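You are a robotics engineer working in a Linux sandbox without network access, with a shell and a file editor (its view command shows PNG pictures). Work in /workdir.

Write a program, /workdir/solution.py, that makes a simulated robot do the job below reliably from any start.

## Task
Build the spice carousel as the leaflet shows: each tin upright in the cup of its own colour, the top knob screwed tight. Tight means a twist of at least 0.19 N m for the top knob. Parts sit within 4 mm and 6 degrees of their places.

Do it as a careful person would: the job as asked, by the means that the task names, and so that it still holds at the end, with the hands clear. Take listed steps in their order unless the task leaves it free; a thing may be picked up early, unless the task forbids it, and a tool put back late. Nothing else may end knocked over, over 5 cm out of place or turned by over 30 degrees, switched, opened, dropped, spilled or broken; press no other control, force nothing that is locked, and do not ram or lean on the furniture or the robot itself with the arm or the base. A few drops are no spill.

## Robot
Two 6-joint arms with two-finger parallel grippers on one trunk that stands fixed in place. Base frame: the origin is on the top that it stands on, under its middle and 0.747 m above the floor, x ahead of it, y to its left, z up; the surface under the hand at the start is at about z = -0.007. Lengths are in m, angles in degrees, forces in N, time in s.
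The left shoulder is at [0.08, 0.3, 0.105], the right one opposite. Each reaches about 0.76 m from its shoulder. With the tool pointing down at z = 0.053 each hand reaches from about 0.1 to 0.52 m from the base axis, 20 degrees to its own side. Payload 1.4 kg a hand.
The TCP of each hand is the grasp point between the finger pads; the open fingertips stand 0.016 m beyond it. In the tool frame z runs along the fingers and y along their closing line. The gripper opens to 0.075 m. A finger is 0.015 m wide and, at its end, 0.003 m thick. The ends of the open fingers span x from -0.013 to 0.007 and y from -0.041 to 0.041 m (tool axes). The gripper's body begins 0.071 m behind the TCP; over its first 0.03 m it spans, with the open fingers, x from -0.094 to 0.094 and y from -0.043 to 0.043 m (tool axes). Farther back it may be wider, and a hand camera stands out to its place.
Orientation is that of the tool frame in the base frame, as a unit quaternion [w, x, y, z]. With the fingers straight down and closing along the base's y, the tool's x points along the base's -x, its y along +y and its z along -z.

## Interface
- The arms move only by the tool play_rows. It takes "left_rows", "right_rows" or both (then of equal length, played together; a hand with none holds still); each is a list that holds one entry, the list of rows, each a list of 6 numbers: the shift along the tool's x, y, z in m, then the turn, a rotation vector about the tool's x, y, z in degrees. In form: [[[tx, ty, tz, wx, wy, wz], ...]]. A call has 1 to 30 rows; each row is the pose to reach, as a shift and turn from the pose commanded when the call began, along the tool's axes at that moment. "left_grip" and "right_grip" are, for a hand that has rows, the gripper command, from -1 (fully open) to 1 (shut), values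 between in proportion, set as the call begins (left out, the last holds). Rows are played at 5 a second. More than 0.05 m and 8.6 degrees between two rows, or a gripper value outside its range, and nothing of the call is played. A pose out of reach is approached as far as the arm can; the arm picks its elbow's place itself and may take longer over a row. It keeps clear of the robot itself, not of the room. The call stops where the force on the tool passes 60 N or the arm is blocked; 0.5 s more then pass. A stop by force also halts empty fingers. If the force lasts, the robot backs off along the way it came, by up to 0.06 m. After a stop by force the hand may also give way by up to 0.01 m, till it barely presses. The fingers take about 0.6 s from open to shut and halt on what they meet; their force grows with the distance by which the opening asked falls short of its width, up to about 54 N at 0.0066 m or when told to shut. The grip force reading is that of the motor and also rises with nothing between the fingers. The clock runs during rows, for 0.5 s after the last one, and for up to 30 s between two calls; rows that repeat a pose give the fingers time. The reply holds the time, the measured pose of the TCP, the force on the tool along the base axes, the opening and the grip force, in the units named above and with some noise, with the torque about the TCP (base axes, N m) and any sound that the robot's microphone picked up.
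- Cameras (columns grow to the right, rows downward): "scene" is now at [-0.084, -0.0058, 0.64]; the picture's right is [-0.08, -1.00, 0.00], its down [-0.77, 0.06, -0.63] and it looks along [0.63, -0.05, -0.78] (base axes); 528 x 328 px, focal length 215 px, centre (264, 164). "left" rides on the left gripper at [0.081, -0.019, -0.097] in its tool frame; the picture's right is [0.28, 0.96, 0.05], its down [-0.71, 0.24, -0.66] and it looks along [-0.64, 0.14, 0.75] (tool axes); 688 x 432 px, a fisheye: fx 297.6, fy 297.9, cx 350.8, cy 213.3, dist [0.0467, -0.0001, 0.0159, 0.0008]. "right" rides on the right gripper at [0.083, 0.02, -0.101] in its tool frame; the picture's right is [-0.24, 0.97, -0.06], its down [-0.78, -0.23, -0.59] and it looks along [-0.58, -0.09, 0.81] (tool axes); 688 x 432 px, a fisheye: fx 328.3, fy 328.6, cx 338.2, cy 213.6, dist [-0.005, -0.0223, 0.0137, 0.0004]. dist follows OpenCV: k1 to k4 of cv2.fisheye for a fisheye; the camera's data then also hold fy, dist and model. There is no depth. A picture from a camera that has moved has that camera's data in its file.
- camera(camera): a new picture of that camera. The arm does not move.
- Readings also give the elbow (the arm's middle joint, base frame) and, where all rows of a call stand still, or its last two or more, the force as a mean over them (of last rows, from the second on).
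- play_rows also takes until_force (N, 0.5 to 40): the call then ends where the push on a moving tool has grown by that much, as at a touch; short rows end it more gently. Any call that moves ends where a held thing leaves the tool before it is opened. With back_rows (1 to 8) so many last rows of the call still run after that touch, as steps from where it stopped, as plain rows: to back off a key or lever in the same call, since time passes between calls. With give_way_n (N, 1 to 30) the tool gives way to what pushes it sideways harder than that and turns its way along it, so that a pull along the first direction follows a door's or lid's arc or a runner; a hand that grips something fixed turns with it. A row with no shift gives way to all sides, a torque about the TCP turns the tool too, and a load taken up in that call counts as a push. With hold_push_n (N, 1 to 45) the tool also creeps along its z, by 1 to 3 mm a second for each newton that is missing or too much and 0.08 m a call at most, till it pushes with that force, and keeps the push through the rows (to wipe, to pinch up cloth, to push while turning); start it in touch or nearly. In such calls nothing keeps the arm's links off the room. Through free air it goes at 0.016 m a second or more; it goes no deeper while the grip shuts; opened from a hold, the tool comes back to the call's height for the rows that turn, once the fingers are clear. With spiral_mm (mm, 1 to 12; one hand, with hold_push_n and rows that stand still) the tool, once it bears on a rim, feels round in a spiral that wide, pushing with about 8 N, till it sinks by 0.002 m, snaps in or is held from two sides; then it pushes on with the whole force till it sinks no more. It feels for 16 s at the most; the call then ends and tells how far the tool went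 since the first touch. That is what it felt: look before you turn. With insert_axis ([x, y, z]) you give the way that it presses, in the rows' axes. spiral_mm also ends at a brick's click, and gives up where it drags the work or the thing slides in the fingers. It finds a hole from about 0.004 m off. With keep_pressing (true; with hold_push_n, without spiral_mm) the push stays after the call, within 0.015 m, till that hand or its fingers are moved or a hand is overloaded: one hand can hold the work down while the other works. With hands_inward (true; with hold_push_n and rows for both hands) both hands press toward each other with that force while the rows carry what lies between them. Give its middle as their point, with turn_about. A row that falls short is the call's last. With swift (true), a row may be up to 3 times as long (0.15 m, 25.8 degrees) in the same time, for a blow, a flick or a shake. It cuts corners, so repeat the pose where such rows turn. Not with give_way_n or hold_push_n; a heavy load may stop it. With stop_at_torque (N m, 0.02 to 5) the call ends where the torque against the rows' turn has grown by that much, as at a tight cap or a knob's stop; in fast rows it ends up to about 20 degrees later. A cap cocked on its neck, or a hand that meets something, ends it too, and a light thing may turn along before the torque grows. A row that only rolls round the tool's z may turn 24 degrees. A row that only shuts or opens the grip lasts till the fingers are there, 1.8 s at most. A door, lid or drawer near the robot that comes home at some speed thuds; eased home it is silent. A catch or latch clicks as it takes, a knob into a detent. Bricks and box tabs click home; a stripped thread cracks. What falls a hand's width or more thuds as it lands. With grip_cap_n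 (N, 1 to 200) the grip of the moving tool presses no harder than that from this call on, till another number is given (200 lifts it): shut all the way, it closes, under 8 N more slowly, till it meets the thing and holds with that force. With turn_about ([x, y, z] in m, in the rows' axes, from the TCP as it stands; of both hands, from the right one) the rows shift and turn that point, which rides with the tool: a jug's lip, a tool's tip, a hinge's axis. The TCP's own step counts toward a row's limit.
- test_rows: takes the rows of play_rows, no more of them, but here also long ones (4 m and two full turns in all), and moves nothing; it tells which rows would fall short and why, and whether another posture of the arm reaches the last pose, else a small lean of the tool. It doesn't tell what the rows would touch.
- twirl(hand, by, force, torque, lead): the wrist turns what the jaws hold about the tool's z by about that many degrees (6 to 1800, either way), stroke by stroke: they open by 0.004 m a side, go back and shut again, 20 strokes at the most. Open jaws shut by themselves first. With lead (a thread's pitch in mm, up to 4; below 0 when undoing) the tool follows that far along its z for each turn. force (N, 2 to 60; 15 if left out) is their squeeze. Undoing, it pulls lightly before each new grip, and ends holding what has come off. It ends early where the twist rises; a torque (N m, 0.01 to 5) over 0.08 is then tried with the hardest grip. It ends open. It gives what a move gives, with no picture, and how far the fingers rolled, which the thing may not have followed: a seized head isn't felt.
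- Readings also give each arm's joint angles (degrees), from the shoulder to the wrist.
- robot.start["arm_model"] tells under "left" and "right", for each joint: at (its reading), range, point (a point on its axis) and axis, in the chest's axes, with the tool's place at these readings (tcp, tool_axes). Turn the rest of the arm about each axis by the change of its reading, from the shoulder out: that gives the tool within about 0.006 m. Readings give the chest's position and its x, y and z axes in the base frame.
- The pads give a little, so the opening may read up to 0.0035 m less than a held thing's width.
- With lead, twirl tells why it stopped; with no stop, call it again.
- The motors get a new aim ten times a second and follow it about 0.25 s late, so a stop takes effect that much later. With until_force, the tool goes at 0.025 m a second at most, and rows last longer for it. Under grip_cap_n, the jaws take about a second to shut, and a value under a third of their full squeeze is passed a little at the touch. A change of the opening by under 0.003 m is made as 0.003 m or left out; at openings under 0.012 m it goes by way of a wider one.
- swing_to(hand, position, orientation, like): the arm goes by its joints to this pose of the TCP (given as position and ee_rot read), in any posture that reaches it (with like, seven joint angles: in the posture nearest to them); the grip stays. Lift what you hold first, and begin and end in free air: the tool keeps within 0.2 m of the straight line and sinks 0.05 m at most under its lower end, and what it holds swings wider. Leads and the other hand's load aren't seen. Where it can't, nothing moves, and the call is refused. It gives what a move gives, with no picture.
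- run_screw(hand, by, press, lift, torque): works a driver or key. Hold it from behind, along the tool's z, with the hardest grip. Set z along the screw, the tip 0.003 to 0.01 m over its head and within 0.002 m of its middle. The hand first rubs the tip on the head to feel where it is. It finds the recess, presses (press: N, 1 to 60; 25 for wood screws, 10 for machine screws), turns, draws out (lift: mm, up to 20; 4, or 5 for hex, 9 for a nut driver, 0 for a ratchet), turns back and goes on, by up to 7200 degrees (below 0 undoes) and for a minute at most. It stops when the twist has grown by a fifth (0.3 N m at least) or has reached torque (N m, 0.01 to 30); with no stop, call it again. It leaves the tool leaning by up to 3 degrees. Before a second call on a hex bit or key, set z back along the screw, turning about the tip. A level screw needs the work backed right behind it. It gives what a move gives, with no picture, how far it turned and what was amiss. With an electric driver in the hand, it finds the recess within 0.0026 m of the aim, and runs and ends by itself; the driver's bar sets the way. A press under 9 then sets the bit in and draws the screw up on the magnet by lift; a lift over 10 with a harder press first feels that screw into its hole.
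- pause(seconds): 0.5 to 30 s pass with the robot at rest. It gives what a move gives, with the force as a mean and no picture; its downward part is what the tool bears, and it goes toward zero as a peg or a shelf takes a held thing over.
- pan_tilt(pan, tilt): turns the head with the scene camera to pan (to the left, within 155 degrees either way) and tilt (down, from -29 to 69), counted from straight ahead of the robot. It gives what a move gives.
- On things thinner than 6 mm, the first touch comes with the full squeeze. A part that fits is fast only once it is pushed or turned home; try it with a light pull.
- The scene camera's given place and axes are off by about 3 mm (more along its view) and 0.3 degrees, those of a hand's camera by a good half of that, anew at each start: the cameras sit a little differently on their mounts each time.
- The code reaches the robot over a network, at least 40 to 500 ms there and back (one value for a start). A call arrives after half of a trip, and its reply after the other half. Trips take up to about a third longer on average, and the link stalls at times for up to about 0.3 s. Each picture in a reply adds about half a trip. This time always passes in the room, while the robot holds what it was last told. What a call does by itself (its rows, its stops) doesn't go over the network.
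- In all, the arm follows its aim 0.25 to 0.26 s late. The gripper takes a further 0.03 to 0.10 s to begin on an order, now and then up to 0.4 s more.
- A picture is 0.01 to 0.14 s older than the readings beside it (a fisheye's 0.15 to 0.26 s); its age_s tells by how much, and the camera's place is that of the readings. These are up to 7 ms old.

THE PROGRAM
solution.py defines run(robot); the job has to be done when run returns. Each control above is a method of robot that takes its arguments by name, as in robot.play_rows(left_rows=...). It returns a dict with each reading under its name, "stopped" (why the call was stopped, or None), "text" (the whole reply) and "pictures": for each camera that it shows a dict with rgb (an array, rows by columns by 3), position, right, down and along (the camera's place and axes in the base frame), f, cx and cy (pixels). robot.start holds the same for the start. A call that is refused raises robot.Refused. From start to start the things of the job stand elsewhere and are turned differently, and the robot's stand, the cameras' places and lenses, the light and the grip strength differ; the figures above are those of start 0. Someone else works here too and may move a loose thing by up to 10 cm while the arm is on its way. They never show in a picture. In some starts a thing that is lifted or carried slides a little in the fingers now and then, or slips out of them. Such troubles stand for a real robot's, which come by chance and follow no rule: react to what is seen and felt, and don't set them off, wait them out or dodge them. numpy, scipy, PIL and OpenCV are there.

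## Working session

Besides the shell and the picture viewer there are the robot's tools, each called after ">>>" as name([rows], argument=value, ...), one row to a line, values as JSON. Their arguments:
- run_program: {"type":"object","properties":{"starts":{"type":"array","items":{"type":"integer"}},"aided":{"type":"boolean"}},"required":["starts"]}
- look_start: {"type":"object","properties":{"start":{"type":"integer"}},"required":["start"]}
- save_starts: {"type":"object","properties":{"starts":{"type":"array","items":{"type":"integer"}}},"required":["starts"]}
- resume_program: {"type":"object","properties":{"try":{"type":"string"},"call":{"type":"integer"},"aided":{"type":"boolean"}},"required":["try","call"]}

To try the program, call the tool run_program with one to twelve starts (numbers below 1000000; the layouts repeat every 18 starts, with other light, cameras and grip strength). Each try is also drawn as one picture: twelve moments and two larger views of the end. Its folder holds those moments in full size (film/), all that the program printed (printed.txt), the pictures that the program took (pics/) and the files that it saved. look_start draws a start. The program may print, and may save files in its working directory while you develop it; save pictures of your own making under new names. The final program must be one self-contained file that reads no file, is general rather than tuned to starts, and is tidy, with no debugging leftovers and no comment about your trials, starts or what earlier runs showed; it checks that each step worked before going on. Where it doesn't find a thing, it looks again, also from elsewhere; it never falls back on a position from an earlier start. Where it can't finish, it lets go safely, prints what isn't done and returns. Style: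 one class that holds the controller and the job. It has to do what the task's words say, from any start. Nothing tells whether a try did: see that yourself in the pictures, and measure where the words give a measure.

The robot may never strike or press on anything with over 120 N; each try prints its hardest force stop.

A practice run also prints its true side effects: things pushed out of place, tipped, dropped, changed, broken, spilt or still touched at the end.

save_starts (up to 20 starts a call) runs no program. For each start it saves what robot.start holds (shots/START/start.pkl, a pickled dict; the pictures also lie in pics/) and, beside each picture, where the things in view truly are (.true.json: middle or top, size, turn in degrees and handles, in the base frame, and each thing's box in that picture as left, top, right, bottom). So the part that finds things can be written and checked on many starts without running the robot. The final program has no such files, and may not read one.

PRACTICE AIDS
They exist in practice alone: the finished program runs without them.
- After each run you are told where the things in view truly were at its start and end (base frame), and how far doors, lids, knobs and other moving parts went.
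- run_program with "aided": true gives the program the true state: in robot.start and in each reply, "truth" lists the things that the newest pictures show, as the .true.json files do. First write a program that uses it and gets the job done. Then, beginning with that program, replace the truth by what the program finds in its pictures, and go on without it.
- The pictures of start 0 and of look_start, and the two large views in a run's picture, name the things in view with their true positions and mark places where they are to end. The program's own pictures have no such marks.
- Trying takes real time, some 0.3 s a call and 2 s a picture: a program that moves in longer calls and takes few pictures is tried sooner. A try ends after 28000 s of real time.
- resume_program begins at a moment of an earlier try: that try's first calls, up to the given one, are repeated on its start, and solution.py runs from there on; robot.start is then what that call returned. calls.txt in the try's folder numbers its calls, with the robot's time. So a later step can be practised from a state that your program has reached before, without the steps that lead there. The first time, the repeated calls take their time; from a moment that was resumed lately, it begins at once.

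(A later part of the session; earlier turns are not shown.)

```bash
cd /workdir && cat src/h_job.py; cat mk.sh; cat src/x_debug.py
```

```text
    # ------------------------------------------------------------ the job

    def all_found(self):
        return len(self.known()) == len(self.parts)

    def inspect(self, arm, point, distance, side):
        """Looks at a point with a hand's camera from this side (degrees). Gives the picture, or None."""
        aim = self.viewpoint(arm, point, distance, side)
        if aim is None:
            return None
        self.travel(arm, aim)
        view = self.look(arm)
        if arm.aligned:
            self.find(view)
        return view

    def survey(self):
        """Finds all parts with the head's camera, matches the hands' cameras to it, and searches with those."""
        for arm in self.arms:
            self.park(arm)
        for pan in (3, 38, -35):
            self.read(self.robot.pan_tilt(pan=pan, tilt=58))
            self.glance()
        self.read(self.robot.pan_tilt(pan=6, tilt=56))
        if len(self.known()) < 4:
            raise RuntimeError("the parts can't be found")
        for arm in self.arms[::-1]:
            if not arm.aligned:
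                foot = arm.shoulder[:3, 3] * [1, 1, 0]
                way = np.mean([self.place_of(part) for part in self.known()], 0) - foot
                for bearing, side in ((0, 0), (-20, 25), (25, -25)):
                    self.inspect(arm, foot + turn(2, bearing * DEG)[:3, :3] @ way * 0.36 / norm(way), 0.33, side)
        for part in self.parts.values():
            for point in part.missed[:-3:-1]:
                for arm in sorted(self.arms, key=lambda arm: norm(point - arm.shoulder[:3, 3])):
                    for side in (-60, 60):
                        if part.pose is None:
                            self.inspect(arm, point, 0.3, side)
        points = grid((0.05, 0.22, 0.45), np.arange(-0.54, 0.7, 0.2), [0])
        hidden = grid(*self.MAP, [0])[self.votes.ravel() == 0]
        for point in sorted(points, key=lambda point: -(norm(hidden - point, axis=1) < 0.1).sum()):
            if not self.all_found():
                self.inspect(self.left if point[1] > 0 else self.right, point, 0.3, 0)

    def due(self):
        return next((self.parts[name] for name in ORDER if not self.parts[name].done), None)

    def arms_for(self, part):
        if part.name != "knob":
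            return self.arms
        return [max(self.arms, key=lambda arm: np.ptp(self.strokes(arm, 38 * DEG)) + 0.01 * arm.side)]

    def in_the_way(self):
        """A part that stands so near the post that the large turntable would touch it or shut it in."""
        carousel = self.carousel()
        for part in self.known():
            if part.holder is None and part.name in ORDER[2:] and self.due().name == "large turntable":
                gap = norm(self.place_of(part)[:2] - carousel[:2]) - carousel[2] - SHAPES[part.kind].radius * self.size
                if gap < 0.009 or gap < 0.04 and not self.plan_pick(
                        part, self.arms, GRIPS["tin"][3], solids=np.vstack([self.obstacles(part), carousel])):
                    return part
        return None

    def fetch(self, part):
        """Picks a part up, if it can with a grip that also suits its seat."""
        plan = self.due() is part and self.upright(part) and self.plan_pick(
            part, self.arms_for(part), GRIPS[part.kind][3], onward=True)
        if plan and part.name in STACK and norm(plan[0].post_seen_at - self.place_of(self.base)) > 0.008:
            for side in (-50, 50):
                self.inspect(plan[0], self.place_of(self.base, 0.11), 0.25, side)
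            plan[0].post_seen_at = self.place_of(self.base)
            return
        if self.on_post(part):
            plan = plan or self.plan_pick(part, self.arms, (50, 54, 56))
        elif not self.upright(part):
            plan = self.plan_pick(part, self.arms, (48, -42, 52, -48, 42, -36))
        plan = plan or self.plan_pick(part, self.arms, GRIPS["tin"][3] + (-10, -20, -30, -38, -46, 54))
        if not plan:
            if part.holder is None and self.setbacks % 5 == 4:
                self.forget(part)
            raise RuntimeError("no hand can reach the %s" % part.name)
        self.pick(plan[0], part, plan[1])

    def review(self, part):
        """Looks from all sides at a part that was let go on the carousel, and takes it anew unless it sits right."""
        self.doubt(part, spread(part.kind == "tin", 2, 2, 2))
        sightings = 0
        for arm in sorted(self.arms, key=lambda arm: arm.parked):
            for side in (-40, 40, 0):
                if sightings < 2:
                    view = self.inspect(arm, self.place_of(part), 0.22, side)
                    sightings += bool(view and self.spot_seated(view, part))
        part.done = sightings > 0 and self.sits_right(part) and (self.tight or part.name != "knob")
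        if not sightings or self.height_over_seat(part) < -6 * MM:
            self.forget(part)
        elif not part.done:
            self.fetch(part)

    def deliver(self, arm, part):
        """Brings the held part to its seat, or sets it down if it is not due or the grip does not serve."""
        self.check_hold(arm)
        if self.on_post(part):
            return self.bring_home(arm, part)
        grip = aim_of(inv(part.pose))
        part.tries += 1
        serves = part.tries < 4 and abs(grip[4] / DEG - np.array(GRIPS[part.kind][3])).min() < 12
        if serves and self.due() is part and not self.in_the_way():
            aim, ease = self.seat_aim(arm, part, grip)
            if ease > 0.6 * self.enough:
                return self.insert(arm, part, aim)
        self.set_down(arm, part)

    def step(self):
        """Does the next thing that is needed."""
        due = self.due()
        for arm in self.arms:
            for part in self.load_of(arm):
                return self.deliver(arm, part)
        if due.holder:
            self.review(due)
        elif self.all_found() and self.left.aligned and self.right.aligned:
            self.fetch(self.in_the_way() or due)
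        else:
            self.survey()
            if not self.all_found():
                if due.pose is None and due.tries:
                    self.attach(due, self.seat_of(due).holder, shift(self.seat_of(due).point), np.zeros(6))
                raise RuntimeError("not all parts can be found")

    def withdraw(self):
        """Sets down what is held and takes the hands out of the way."""
        for arm in self.arms:
            self.check_hold(arm)
            for part in self.load_of(arm):
                if self.on_post(part):
                    self.leave_in_seat(part)
                    self.let_go(arm, part)
                else:
                    self.set_down(arm, part)
            self.park(arm)

    def attempt(self, action):
        try:
            action()
        except (RuntimeError, self.robot.Refused) as trouble:
            self.setbacks += 1
            print("Trying again:", trouble)

    def rise(self):
        for arm in self.arms:
            self.take_over(arm)
            self.slide(arm, self.polar_aim(arm, 0, 0.4, 0.3, 0, 48), 1)

    def build(self):
        self.rise()
        for part in (self.parts[name] for name in ORDER):
            self.setbacks = 0
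            for _ in range(30):
                if self.due() is part:
                    self.attempt(self.step)
        for _ in range(6):
            self.attempt(self.withdraw)
        left = [name for name in ORDER if not self.parts[name].done]
        print("Not done: " + ", ".join(left) if left else "The carousel is built.")


def run(robot):
    CarouselBuilder(robot).build()
#!/bin/sh
# mk.sh [until-part] [resume-pickle] : debug build
cd /workdir; cat src/[a-x]_*.py > solution.py; printf "UNTIL='%s'\nRESUME='%s'\nSAVE=1\nVERB=${VERB:-0}\nTROUBLES=${TR:-99}\n" "$1" "$2" >> solution.py; python -m py_compile solution.py

import pickle,sys,time,traceback,os
np.set_printoptions(suppress=True,linewidth=250,precision=3)
def short(n): return {'carousel base':'base','spacer column':'spacer','brass collar':'collar','top knob':'knob'}.get(n,n.replace(' tin',''))
class Rec:
    def __init__(s,r): s.r=r; s.start=r.start; s.Refused=r.Refused; s.log=[('start',{},s.strip(r.start))]; s.T={}; s.t=0
    def strip(s,r): return {**r,'pictures':{k:{a:b for a,b in v.items() if a!='rgb'} for k,v in r.get('pictures',{}).items()}}
    def __getattr__(s,n):
        def f(**k):
            r=getattr(s.r,n)(**k); s.log.append((n,k,s.strip(r))); s.t=r.get('time',s.t)
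            if r.get('truth') is not None: s.T={short(t['name']):t for t in r['truth']}
            if r.get('heard'): print('!! HEARD',r['heard'])
            if r.get('stopped'): print('!! STOP',r['stopped'])
            return r
        return f
def mm(v,d=1): return '('+' '.join('%.*f'%(d,x*1000) for x in np.ravel(v))+')'
def fa(a): return mm(a[:3],0)+mm(a[3:]/DEG/1000,0)
def say(s,*a): print('%4d %4.0f'%(len(s.robot.log)-1,s.robot.t),*a,flush=True)
def terr(s,p):
    t=s.robot.T.get(p.name)
    if t is None or p.pose is None: return ''
    e=s.place_of(p,SHAPES[p.kind].height/2)-[0,0,s.state[1]]-t['centre']
    return 'E'+mm(e)+'t%s'%t['tilt']
def trel(s,p):
    T=s.robot.T; h=s.seat_of(p).holder
    if p.name not in T or h.name not in T: return ''
    c=np.array(T[h.name]['centre'])
    if p.kind=='tin': c=c+turn(2,(T[h.name]['yaw']+(30 if h.name[0]=='l' else 45))*DEG)[:3,:3]@cup_places(h.name)[p.name]*MM*s.size
    return 'TRUE'+mm((T[p.name]['centre']-c)[:2])+'t%s'%T[p.name]['tilt']
def hook(name,pre=None,post=None):
    if not hasattr(CarouselBuilder,name): return
    f=getattr(CarouselBuilder,name)
    def g(s,*a,**k):
        try: pre and pre(s,*a,**k)
        except Exception as e: print('hook',name,repr(e))
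        r=f(s,*a,**k)
        try: post and post(s,r,*a,**k)
        except Exception as e: print('hook',name,repr(e))
        return r
    setattr(CarouselBuilder,name,g)
def save(s):
    if SAVE: pickle.dump({k:v for k,v in s.__dict__.items() if k not in('robot','reply')},open('st%04d.pkl'%(len(s.robot.log)-1),'wb'))
    say(s,'STEP',s.due().name,'size %.3f'%s.size,'cpu %.0f'%time.process_time())
    if s.due().name==UNTIL: raise KeyboardInterrupt
def inhand(s,p): return fa(aim_of(inv(p.pose@turn(2,aim_of(inv(p.pose))[3]))))
def m_(s,r,v,parts,together=False):
    if together: say(s,'  together',v.camera.name,parts[0].name,r,'%.2f'%v.match.get(parts[0].name,-1))
    elif any(m<=s.MATCH for m in v.match.values()) and VERB: say(s,'  low',v.camera.name,{k:round(float(m),2) for k,m in v.match.items() if m<=s.MATCH},'of',len(v.match))
def pic(s,v,c): G['v']=v
G={}
hook('step',save); hook('measure',None,m_); hook('picture',None,pic)
hook('pick',lambda s,a,p,aim:say(s,' pick',a.name,p.name,fa(aim)),lambda s,r,a,p,aim:say(s,'  held w',mm(a.opening-s.width_of(p)),'lag',mm(s.lag(a))))
hook('insert',lambda s,a,p,aim:say(s,' insert',a.name,p.name,fa(aim)))
hook('set_down',lambda s,a,p,*x:say(s,' set_down',a.name,p.name))
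hook('inspect',lambda s,a,p,*d:say(s,' inspect',a.name,mm(p,0)),lambda s,r,a,p,*d:say(s,'  base',terr(s,s.base),'size %.3f'%s.size))
hook('review',lambda s,p:say(s,' review',p.name))
hook('spot',None,lambda s,r,a,p,*d:(r and (p.done or p is s.base)) or say(s,'  spot',p.name[:6],'%.2f'%G['v'].match.get(p.name,-1),'#%d'%sum(l[0]=='camera' for l in s.robot.log),terr(s,p),inhand(s,p) if p.holder is a.camera else 'off'+mm(s.place_of(p)-s.seat_of(p).point)+'%.1f'%(norm(s.frame_of(p)[:2,2])/DEG) if p.holder else ''))
hook('creep',lambda s,*a:G.update(n=len(s.robot.log)),lambda s,r,a,*x:[say(s,'  creep',len(s.robot.log)-G['n'],'lag',mm(s.lag(a)),trel(s,p)) for p in s.load_of(a)])
def h_(s,r,p):
    if p.holder.name in('left','right') and G.get('h')!=len(s.robot.log):
        G['h']=len(s.robot.log); T=s.robot.T
        say(s,'   h',mm(r),'depth',mm(s.seat_of(p).depth-r),'lag',mm(s.lag(p.holder)),'F',s.reply[p.holder.name+'_ft_force'],*[mm(T[k]['centre'],0)+'t%d'%T[k]['tilt'] for k in(p.name,'base') if k in T])
hook('height_over_seat',None,h_)
hook('wiggle',lambda s,a,*x:say(s,'   wiggle',a.push))
hook('lean_back',None,lambda s,r,a,p:say(s,'  lean',fa(a.aim),mm(r)))
hook('lay_down',lambda s,a,p,g:say(s,' lay_down',a.name,p.name,fa(g)))
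hook('forget',lambda s,p:say(s,' forget',p.name,mm(s.place_of(p),0)))
hook('twist',None,lambda s,r,a,x:print(r,end=' '))
hook('glance',None,lambda s,r:r or say(s,'  glance: moved; unknown',[n for n,p in s.parts.items() if p.pose is None]))
def run(robot):
  R=Rec(robot); o=sys.stdout; sys.stdout=open('out.txt','w'); t=time.time()
  try:
    if RESUME:
        s=CarouselBuilder.__new__(CarouselBuilder); s.__dict__.update(pickle.load(open(RESUME,'rb'))); s.robot=R; s.reply=R.start
        for a in s.arms: a.__dict__.setdefault('barred',[]); a.__dict__.setdefault('push',0); s.__dict__.setdefault('twists',[0])
        CarouselBuilder.rise=lambda s:None; [p.__dict__.setdefault('missed',[]) for p in s.parts.values()]
    else: s=CarouselBuilder(R)
    s.build()
  except KeyboardInterrupt: pass
  except BaseException: traceback.print_exc(file=sys.stdout)
  finally:
    print('END real %.0f sim %.0f cpu %.0f'%(time.time()-t,R.t,time.process_time())); pickle.dump(R.log,open('log.pkl','wb')); sys.stdout.close(); sys.stdout=o
def stop_on_trouble(*a,**k):
    __builtins__['print'](*a,**k) if isinstance(__builtins__,dict) else __builtins__.print(*a,**k)
    if a and a[0]=='Trying again:':
        G['tr']=G.get('tr',0)+1
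        if G['tr']>=TROUBLES: raise KeyboardInterrupt
print=stop_on_trouble
```

```bash
cd /workdir && cat src/g_hand.py
```

```text
    # ------------------------------------------------------------ taking and placing

    def width_of(self, part):
        return GRIPS[part.kind][1] * MM * self.size

    def seat_of(self, part):
        """What carries a part in the carousel, where its foot belongs, and how far over that it enters."""
        if part.kind == "tin":
            holder = next(self.parts[name] for name in CUPS if part.name in CUPS[name][0])
            place, depth = cup_places(holder.name)[part.name] * MM, CUP_HEIGHT * MM
        else:
            height = STACK[part.name] * MM
            holder, place, depth = self.base, (0, 0, height), SHAPES["base"].height - height
        return SimpleNamespace(holder=holder, point=(self.scaled(holder) @ [*place, 1])[:3], depth=depth * self.size)

    def seat_aim(self, arm, part, grip):
        seat = self.seat_of(part)
        heights = np.linspace(max(seat.depth - 0.05, 0), max(seat.depth + 0.025, 0.04), 3)
        return self.best_aim(arm, part, [grip], seat.point, heights)

    def plan_pick(self, part, arms, pitches, point=None, onward=False, solids=None):
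        """The best hand and aim to take a part, or None. With onward, the grip must also suit its seat."""
        best, best_worth = None, 0
        height = GRIPS[part.kind][0] * MM
        point = self.place_of(part, height / self.size) - [0, 0, height] if point is None else point
        for arm in arms:
            for rank, pitch in enumerate(pitches):
                grip = np.array([0, 0, height, 0, pitch * DEG, 0])
                aim, ease = self.best_aim(arm, part, [grip], point, (0, 0.03, self.HOVER), solids)
                if onward and ease > self.enough:
                    ease = min(ease, self.seat_aim(arm, part, grip)[1])
                worth = ease - 0.03 * rank - 0.05 * arm.parked + self.whim()
                if ease > self.enough and worth > best_worth:
                    best, best_worth = (arm, aim), worth
        return best

    def spot(self, view, part, deviations, about=np.eye(4)):
        """Tells whether a picture shows a part where it should be, give or take these deviations."""
        return self.seen(view, part) or self.refit(view, part, deviations, about)

    def spot_seat(self, view, part):
        """Follows a part's seat if the base has slid or the turntable has spun. Tells whether it is still there."""
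        holder = self.seat_of(part).holder
        missing = holder in view.missing
        if holder.name not in view.match or self.spot(view, holder, spread(5 * (holder is self.base), 0, 0, 12)):
            return True
        return self.refit(view, self.base, spread(10, 0, 0, 8)) or not missing

    def spot_seated(self, view, part):
        """Tells whether a picture shows a part anywhere on the post, or in or on its cup."""
        self.spot_seat(view, part)
        return self.spot(view, part, spread(5, 8, 7, 0) if part.kind == "tin" else spread(1, 8, 2, 8)) or (
            part.kind != "tin" and self.refit(view, part, spread(0, 60, 1, 8)))

    def leave_in_seat(self, part):
        """Notes that a part is no longer held, and has sunk into its seat or stuck on the way."""
        seat, pose = self.seat_of(part), self.frame_of(part)
        aside, high = norm(pose[:2, 3] - seat.point[:2]) / MM, abs(pose[2, 3] - seat.point[2]) / MM
        self.attach(part, seat.holder, shift(seat.point) @ turn(2, np.arctan2(pose[1, 0], pose[0, 0])),
                    spread(2 if part.kind == "tin" else 0.5, 2 + high, 2, 4))
        self.doubt(self.base, spread(0.5 + 0.7 * aside, 0, 0, 0))
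        self.doubt(seat.holder, spread(0, 0, 0, aside))

    def check_hold(self, arm):
        for part in self.load_of(arm):
            if arm.opening < self.width_of(part) - 0.011:
                if part is self.due() and norm(self.place_of(part)[:2] - self.seat_of(part).point[:2]) < 0.012:
                    self.leave_in_seat(part)
                else:
                    self.forget(part)
                self.set_jaws(arm, self.width_of(part) + 0.01)
                raise RuntimeError("the %s is not in the hand" % part.name)

    def grip_aim(self, part, aim):
        """The aim, turned like this one, that has a part between the pads."""
        yaw = aim[3] + self.lying(part) * wrap(2 * (self.heading(part) - aim[3])) / 2
        return np.r_[self.place_of(part, GRIPS[part.kind][0] * MM / self.size), yaw, aim[4:]]

    def grasp(self, arm, part, aim):
        """Comes down the last bit on a part and takes hold of it."""
        self.creep(arm, self.grip_aim(part, aim), (0.014, 0), 1.2 * MM)
        if norm(self.lag(arm)) > 6 * MM:
            raise RuntimeError("the hand can't get to the %s" % part.name)
        pose = self.frame_of(part)
        self.set_jaws(arm, 0, GRIPS[part.kind][2])
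        self.attach(part, arm, pose, spread(1, 0, 0.5 + min(norm(pose[:2, 2]) / DEG, 6), 1))
        self.doubt(part, 1.5 * self.SLIP, inv(part.pose) @ PAD)
        part.tries = 0
        self.check_hold(arm)

    def pick(self, arm, part, aim):
        self.set_jaws(arm, self.width_of(part) + self.SLACK)
        self.travel(arm, raised(aim, self.HOVER))
        for far in (True, False):
            view = self.look(arm)
            plain = part.name in view.match if far else part in view.missing
            if plain and not self.spot(view, part, spread(8, 0, 0, 4)):
                self.forget(part)
                raise RuntimeError("the %s is not where it was" % part.name)
            if far:
                self.creep(arm, self.grip_aim(part, aim), [0.035], 5 * MM)
        self.grasp(arm, part, aim)
        if not self.on_post(part):
            self.slide(arm, raised(arm.aim, self.HOVER), 0.4)

    def watch(self, arm, part):
        """Measures how a part now lies in the hand, and all else in sight."""
        self.check_hold(arm)
        self.doubt(part, self.SLIP, inv(part.pose) @ PAD)
        view = self.look(arm)
        if not self.spot(view, part, 5 * self.SLIP, inv(part.pose) @ PAD):
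            raise RuntimeError("the %s can't be seen in the hand" % part.name)
        return view

    def aim_for(self, arm, part, point):
        """The aim, at the present yaw, that sets the held part upright on a point."""
        return holding(aim_of(inv(part.pose)), point, arm.aim[3])

    def height_over_seat(self, part):
        return self.place_of(part)[2] - self.seat_of(part).point[2]

    def enter(self, arm, part):
        """Starts the held part into its cup or onto the post. Where it stops short, feels round about."""
        offsets = np.vstack([np.zeros(3), ring(6)[[0, 3, 1, 4, 2, 5]], 2 * ring(10)[[0, 5, 1, 6, 9, 4, 2, 7, 8, 3]]])
        spiral = np.tile(ring(12), (4, 1)) * np.interp(range(48), (0, 44, 47), (1, 3.5, 0))[:, None] * MM
        depths = []
        for attempt, offset in enumerate(offsets * 2 * MM):
            if not self.spot_seat(self.watch(arm, part), part):
                raise RuntimeError("the seat of the %s is not where it was" % part.name)
            seat = self.seat_of(part)
            mouth = seat.point + [0, 0, seat.depth] + turn(2, arm.aim[3])[:3, :3] @ offset
            self.creep(arm, self.aim_for(arm, part, mouth), (0.016, 0.009, 0.004)[min(attempt, 1):], 0.6 * MM)
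            self.slide(arm, raised(arm.aim, -0.013), 0.12)
            if part.name == "knob" or self.height_over_seat(part) > seat.depth - 4.5 * MM:
                depths.append(seat.depth - self.height_over_seat(part))
                self.follow(arm, arm.aim + np.pad(spiral, ((0, 0), (0, 3))), 0.08)
            depths.append(seat.depth - self.height_over_seat(part))
            if depths[-1] > (min(2.5 * MM, min(depths) + 2.2 * MM) if part.name == "knob" else 4.5 * MM):
                return
            self.slide(arm, raised(arm.aim, 0.026), 0.3)
        raise RuntimeError("the %s does not go in" % part.name)

    def wiggle(self, arm, part, sink, sway):
        """Twists the held part to and fro about its axis, while it sinks and sways from side to side."""
        phase = np.linspace(0, 2 * np.pi, 49)
        axis = self.place_of(part)
        points = axis + np.outer(np.sin(phase), sway) - np.outer(np.minimum(phase / 4, 1), [0, 0, sink])
        aims = holding(arm.aim - np.r_[axis, 0, 0, 0], points, arm.aim[3] + 18 * DEG * np.sin(2 * phase))
        gaps, _ = self.room(arm, aims, arm.opening, self.obstacles(part))
        aims = aims[gaps >= min(gaps[-1] - 0.002, 0.003)]
        gaps = self.own_room(arm, self.commands_for(arm, aims, arm.push), arm.opening)
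        self.follow(arm, aims[gaps >= min(np.percentile(gaps, 60), 0.002)])

    def press_on(self, arm, part, left, gain, stalls):
        """One step of lowering: gives way to the side, and sinks plainly or, under a push, with a wiggle."""
        side = np.array(self.reply[arm.name + "_ft_force"][:2])
        arm.aim = arm.aim + np.r_[side / (norm(side) + 0.1) * np.clip(norm(side) - 3, 0, 1.5) * MM, 0, 0, 0, 0]
        stand = arm.aim, arm.trim, arm.push
        try:
            if arm.push:
                sink = np.clip(min(gain, left), 0, 0.012) + 3 * MM - self.lag(arm)[2]
                self.wiggle(arm, part, sink, ring(8)[3 * stalls % 8] * np.clip(stalls - 2, 0, 2) * 3.5 * MM)
            else:
                self.slide(arm, raised(arm.aim, -min(left + 2 * MM, 0.009, 0.012 - self.lag(arm)[2])), 0.25)
        except RuntimeError:
            self.check_hold(arm)
            arm.aim, arm.trim, arm.push = stand

    def lower(self, arm, part, height):
        """Lowers the held part to this height over its seat. Where it catches or sits tight, twists and pushes."""
        stalls = gain = 0
        left = self.height_over_seat(part) - height
        for _ in range(70):
            pressing_home = arm.push and not height and gain > MM
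            if stalls > 8 or left < (-3 if pressing_home else 2.5) * MM:
                break
            self.press_on(arm, part, left, gain, stalls)
            gain = left - (self.height_over_seat(part) + self.FLEX * arm.push - height)
            stalls = stalls + 1 if gain < MM else 0
            if gain < min(0.007 if arm.push else 0.005, left - 2.5 * MM):
                arm.push = min(arm.push + 3, 6 if part.kind == "tin" else 21)
            elif gain > 0.014:
                arm.push = max(arm.push - 3, 0)
            left -= gain
        if arm.push:
            arm.push, rebound = 0, self.FLEX * arm.push
            self.slide(arm, raised(arm.aim, self.lag(arm)[2] + rebound - 2 * MM))
        return stalls <= 8

    def lean_back(self, arm, part):
        """Leans the hand round a part on the post so that it can pass the post's top. Gives how low it can go."""
        heights = np.r_[np.arange(self.height_over_seat(part), 0.005, -0.004), 0]
        aims = np.vstack([arm.aim] + [np.r_[arm.aim[:3], arm.aim[3] + yaw * DEG, pitch * DEG, arm.aim[5]]
                                      for yaw in range(-90, 91, 10) for pitch in (50, 53, 55, 56, 58)])
        gaps, leeway = self.room(arm, raised(aims, heights[:, None] - heights[0]).reshape(-1, 6),
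                                 self.width_of(part) + self.SLACK, self.obstacles(part))
        gaps = np.minimum.accumulate(np.minimum(gaps, 0.06 * leeway).reshape(len(heights), -1))
        free = (gaps > 0.003).sum(0)
        twisted = raised(aims, heights[::6, None, None] - heights[0]) + np.outer([-18, 18], np.eye(6)[3])[:, None] * DEG
        spare = self.own_room(arm, self.commands_for(arm, twisted.reshape(-1, 6), 12), arm.opening)
        spare = np.clip(spare, -0.03, 0.005).reshape(-1, len(aims)).mean(0)
        best = np.argmax(free + 200 * (np.clip(gaps[-1], 0.003, 0.007) + spare) - 3 * norm(aims - arm.aim, axis=1))
        if best:
            pose, before = self.frame_of(part), self.tool(arm) @ PAD
            self.set_jaws(arm, 0, 12)
            self.slide(arm, aims[best] + [0, 0, 0, 0, 2 * DEG, 0], 0.5)
            self.slide(arm, aims[best], 0.5)
            self.set_jaws(arm, 0, GRIPS[part.kind][2])
            pose = shift([0, 0, (self.tool(arm) @ PAD - before)[2, 3]]) @ pose @ turn(2, aims[best, 3] - aims[0, 3])
            self.attach(part, arm, pose, spread(1, 1, 1, 2))
        return heights[min(free[best], len(heights) - 1)]

    def let_go(self, arm, part):
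        """Opens the hand, draws back a little and looks."""
        self.set_jaws(arm, self.width_of(part) + 0.01)
        self.slide(arm, raised(arm.aim, 0.032), 0.3)
        return self.look(arm)

    def on_post(self, part):
        """Whether a part is so far down the post, or the knob on its thread, that it may not come off freely."""
        seat = self.seat_of(part)
        offset = self.place_of(part) - seat.point - [0, 0, seat.depth]
        return part.name in STACK and norm(offset[:2]) < 0.012 and offset[2] < (-2.5 if part.name == "knob" else -16) * MM

    def sits_right(self, part):
        pose = self.frame_of(part)
        return norm(pose[:3, 3] - self.seat_of(part).point) < 3.3 * MM and norm(pose[:2, 2]) < 5 * DEG

    def bring_home(self, arm, part):
        """Takes the held part down into its seat, lets go and sees whether it sits right."""
        if part.name == "knob":
            return self.screw(arm, part)
        seat = self.seat_of(part)
        height = max(seat.depth - 0.05, 0)
        if not self.lower(arm, part, height) and not self.on_post(part):
            self.wiggle(arm, part, -0.018, np.zeros(3))
            self.slide(arm, raised(arm.aim, 0.025), 0.3)
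            raise RuntimeError("the %s catches on its way down" % part.name)
        upper = arm.aim
        for again in range(3):
            if again:
                self.grasp(arm, part, arm.aim)
            self.lower(arm, part, self.lean_back(arm, part) if height and not again else 0)
            self.leave_in_seat(part)
            seen = self.spot_seated(self.let_go(arm, part), part)
            part.done = seen and self.sits_right(part)
            if part.done or not seen or part.kind == "tin":
                break
        if arm.aim[2] < upper[2]:
            self.slide(arm, raised(arm.aim, upper[2] - arm.aim[2]), 0.6)
        self.slide(arm, raised(upper, max(seat.point[2] + seat.depth + 0.032, arm.aim[2] + 0.008) - upper[2]), 0.6)

    def insert(self, arm, part, aim):
        self.travel(arm, raised(aim, self.seat_of(part).depth + 0.025))
        self.enter(arm, part)
        self.bring_home(arm, part)

    def choose_spot(self, arm, part, grips):
        """A free spot and aim that suit these grips, if possible one from which the part can go straight to its seat."""
        tried, choice = [], None
        for spot in self.free_spots(part):
            if len(tried) < 110 and norm(spot - arm.shoulder[:3, 3]) < 0.62 and all(
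                    norm(spot - other) > 0.035 for other in tried):
                tried.append(spot)
                aim, ease = self.best_aim(arm, part, grips, spot, (0, 0.03, self.HOVER))
                if ease > self.enough:
                    if self.plan_pick(part, self.arms_for(part), GRIPS[part.kind][3], spot, onward=self.due() is part):
                        return spot, aim
                    choice = choice or (spot, aim)
        return choice

    def lay_down(self, arm, part, grip):
        """Lays a part that can't be stood up with this grip on its side, so that the next grip can do it."""
        way, height = np.sign(grip[4]), SHAPES[part.kind].radius * self.size
        choice = self.choose_spot(arm, part, [np.array([0, 0, height, 0, pitch, 0])
                                              for pitch in (grip[4] - way * 90 * DEG, (3 - 45 * way) * DEG)])
        if choice is None or abs(grip[4]) < 40 * DEG or part.kind not in ("tin", "spacer", "knob"):
            raise RuntimeError("there is no place to set the %s down" % part.name)
        self.travel(arm, raised(choice[1], self.HOVER))
        self.creep(arm, choice[1], (0.03, 0.006), 3 * MM)
        self.slide(arm, raised(arm.aim, -0.009), 0.15)
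        self.forget(part)
        self.let_go(arm, part)
        self.slide(arm, raised(arm.aim, 0.04))
        self.find(self.look(arm))

    def set_down(self, arm, part):
        """Stands the held part on a free spot."""
        grip = aim_of(inv(part.pose))
        choice = self.choose_spot(arm, part, [grip])
        if choice is None:
            return self.lay_down(arm, part, grip)
        spot, aim = choice
        self.travel(arm, raised(aim, self.HOVER))
        self.watch(arm, part)
        self.creep(arm, self.aim_for(arm, part, spot), (0.03, 0.006), 3 * MM)
        self.slide(arm, raised(arm.aim, -0.009), 0.15)
        self.attach(part, None, shift(spot) @ turn(2, np.arctan2(*self.frame_of(part)[1::-1, 0])), spread(2, 0, 0, 3))
        if not self.spot(self.let_go(arm, part), part, spread(6, 0, 0, 8)):
            self.forget(part)
        self.slide(arm, raised(arm.aim, 0.04))

    # ------------------------------------------------------------ the knob

    def strokes(self, arm, pitch):
        """The least and the greatest yaw between which a hand can turn the knob."""
        knob = self.parts["knob"]
        point = self.seat_of(knob).point
        yaws = np.arctan2(*(point - arm.shoulder[:3, 3])[1::-1]) + np.arange(-65, 66, 5) * DEG
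        aims = holding(np.array([0, 0, GRIPS["knob"][0] * MM, 0, pitch, 0]), point, yaws)
        runs, _ = ndimage.label(self.ease(arm, aims, (0, 0.018), self.width_of(knob) + self.SLACK,
                                          self.obstacles(knob)) > self.enough)
        if not runs.any():
            return 0, 0
        return yaws[runs == np.bincount(runs)[1:].argmax() + 1][[0, -1]]

    def twist(self, arm, step):
        """Turns a hand clockwise by a small step (degrees). Gives the twist that is then read."""
        self.slide(arm, arm.aim - [0, 0, 0, step * DEG, 0, 0])
        return self.reply[arm.name + "_torque"][2]

    @property
    def tight(self):
        """Whether the knob has borne twice the twist asked for, or that twist in many of the noisy readings."""
        return max(self.twists) > 2 * self.TIGHT or sum(twist > self.TIGHT for twist in self.twists) > 20

    def tighten(self, arm, knob, last):
        """Turns on by small steps until the knob is tight, runs free or the stroke ends. Tells if it ran free.

        Steps with open jaws first show the joints' own friction. A push keeps the base from turning along.
        """
        self.set_jaws(arm, self.width_of(knob) + 0.008)
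        friction = np.mean([self.twist(arm, 1) for _ in range(8)][2:])
        self.set_jaws(arm, 0)
        steps, arm.push = 0, 6
        try:
            while wrap(arm.aim[3] - last) > 0 and not self.tight:
                self.twists.append(self.twist(arm, 0.6 if self.twists[-1] > 0.15 else 1.2) - friction)
                steps += 1
                if steps > 25 and np.mean(self.twists[-8:]) < 0.001 * steps:
                    return True
        finally:
            arm.push = 0
            self.slide(arm, arm.aim)
        return False

    def screw(self, arm, knob):
        """Screws the held knob down stroke by stroke, and tightens it."""
        pitch = np.clip(arm.aim[4], 32 * DEG, 46 * DEG)
        last, first = self.strokes(arm, pitch)
        free, self.twists = True, [0]
        for _ in range(60):
            end = np.r_[arm.aim[:2], arm.aim[2] - 0.002, last, arm.aim[4:]]
            free = free and self.slide(arm, end, 1, stop_at_torque=0.12)
            if not free and wrap(arm.aim[3] - last) > min(25 * DEG, (first - last) / 2):
                free = self.tighten(arm, knob, last)
            self.set_jaws(arm, self.width_of(knob) + 0.011)
            if knob.holder is arm:
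                self.attach(knob, self.base, shift(self.seat_of(knob).point + [0, 0, self.height_over_seat(knob)]),
                            spread(0.4, 2, 0.5, 0))
            if not self.tight:
                self.slide(arm, np.r_[self.place_of(knob, GRIPS["knob"][0] * MM), first, pitch, 0], 1)
            self.doubt(knob, spread(0, 0.7, 0, 0))
            self.doubt(self.base, spread(0.3, 0, 0, 0.5))
            view = self.look(arm)
            if view.match.get(knob.name, 0) < self.MATCH / 2 and not self.refit(view, knob, spread(3, 4, 5, 0)):
                raise RuntimeError("the knob can't be seen on the post")
            if self.tight:
                return self.slide(arm, raised(np.r_[arm.aim[:3], (first + last) / 2, 46 * DEG, 0], 0.035))
            self.creep(arm, np.r_[self.place_of(knob, GRIPS["knob"][0] * MM), first, pitch, 0], [0], 1.2 * MM)
            self.set_jaws(arm, 0, 18)
        raise RuntimeError("the knob does not get tight")
```

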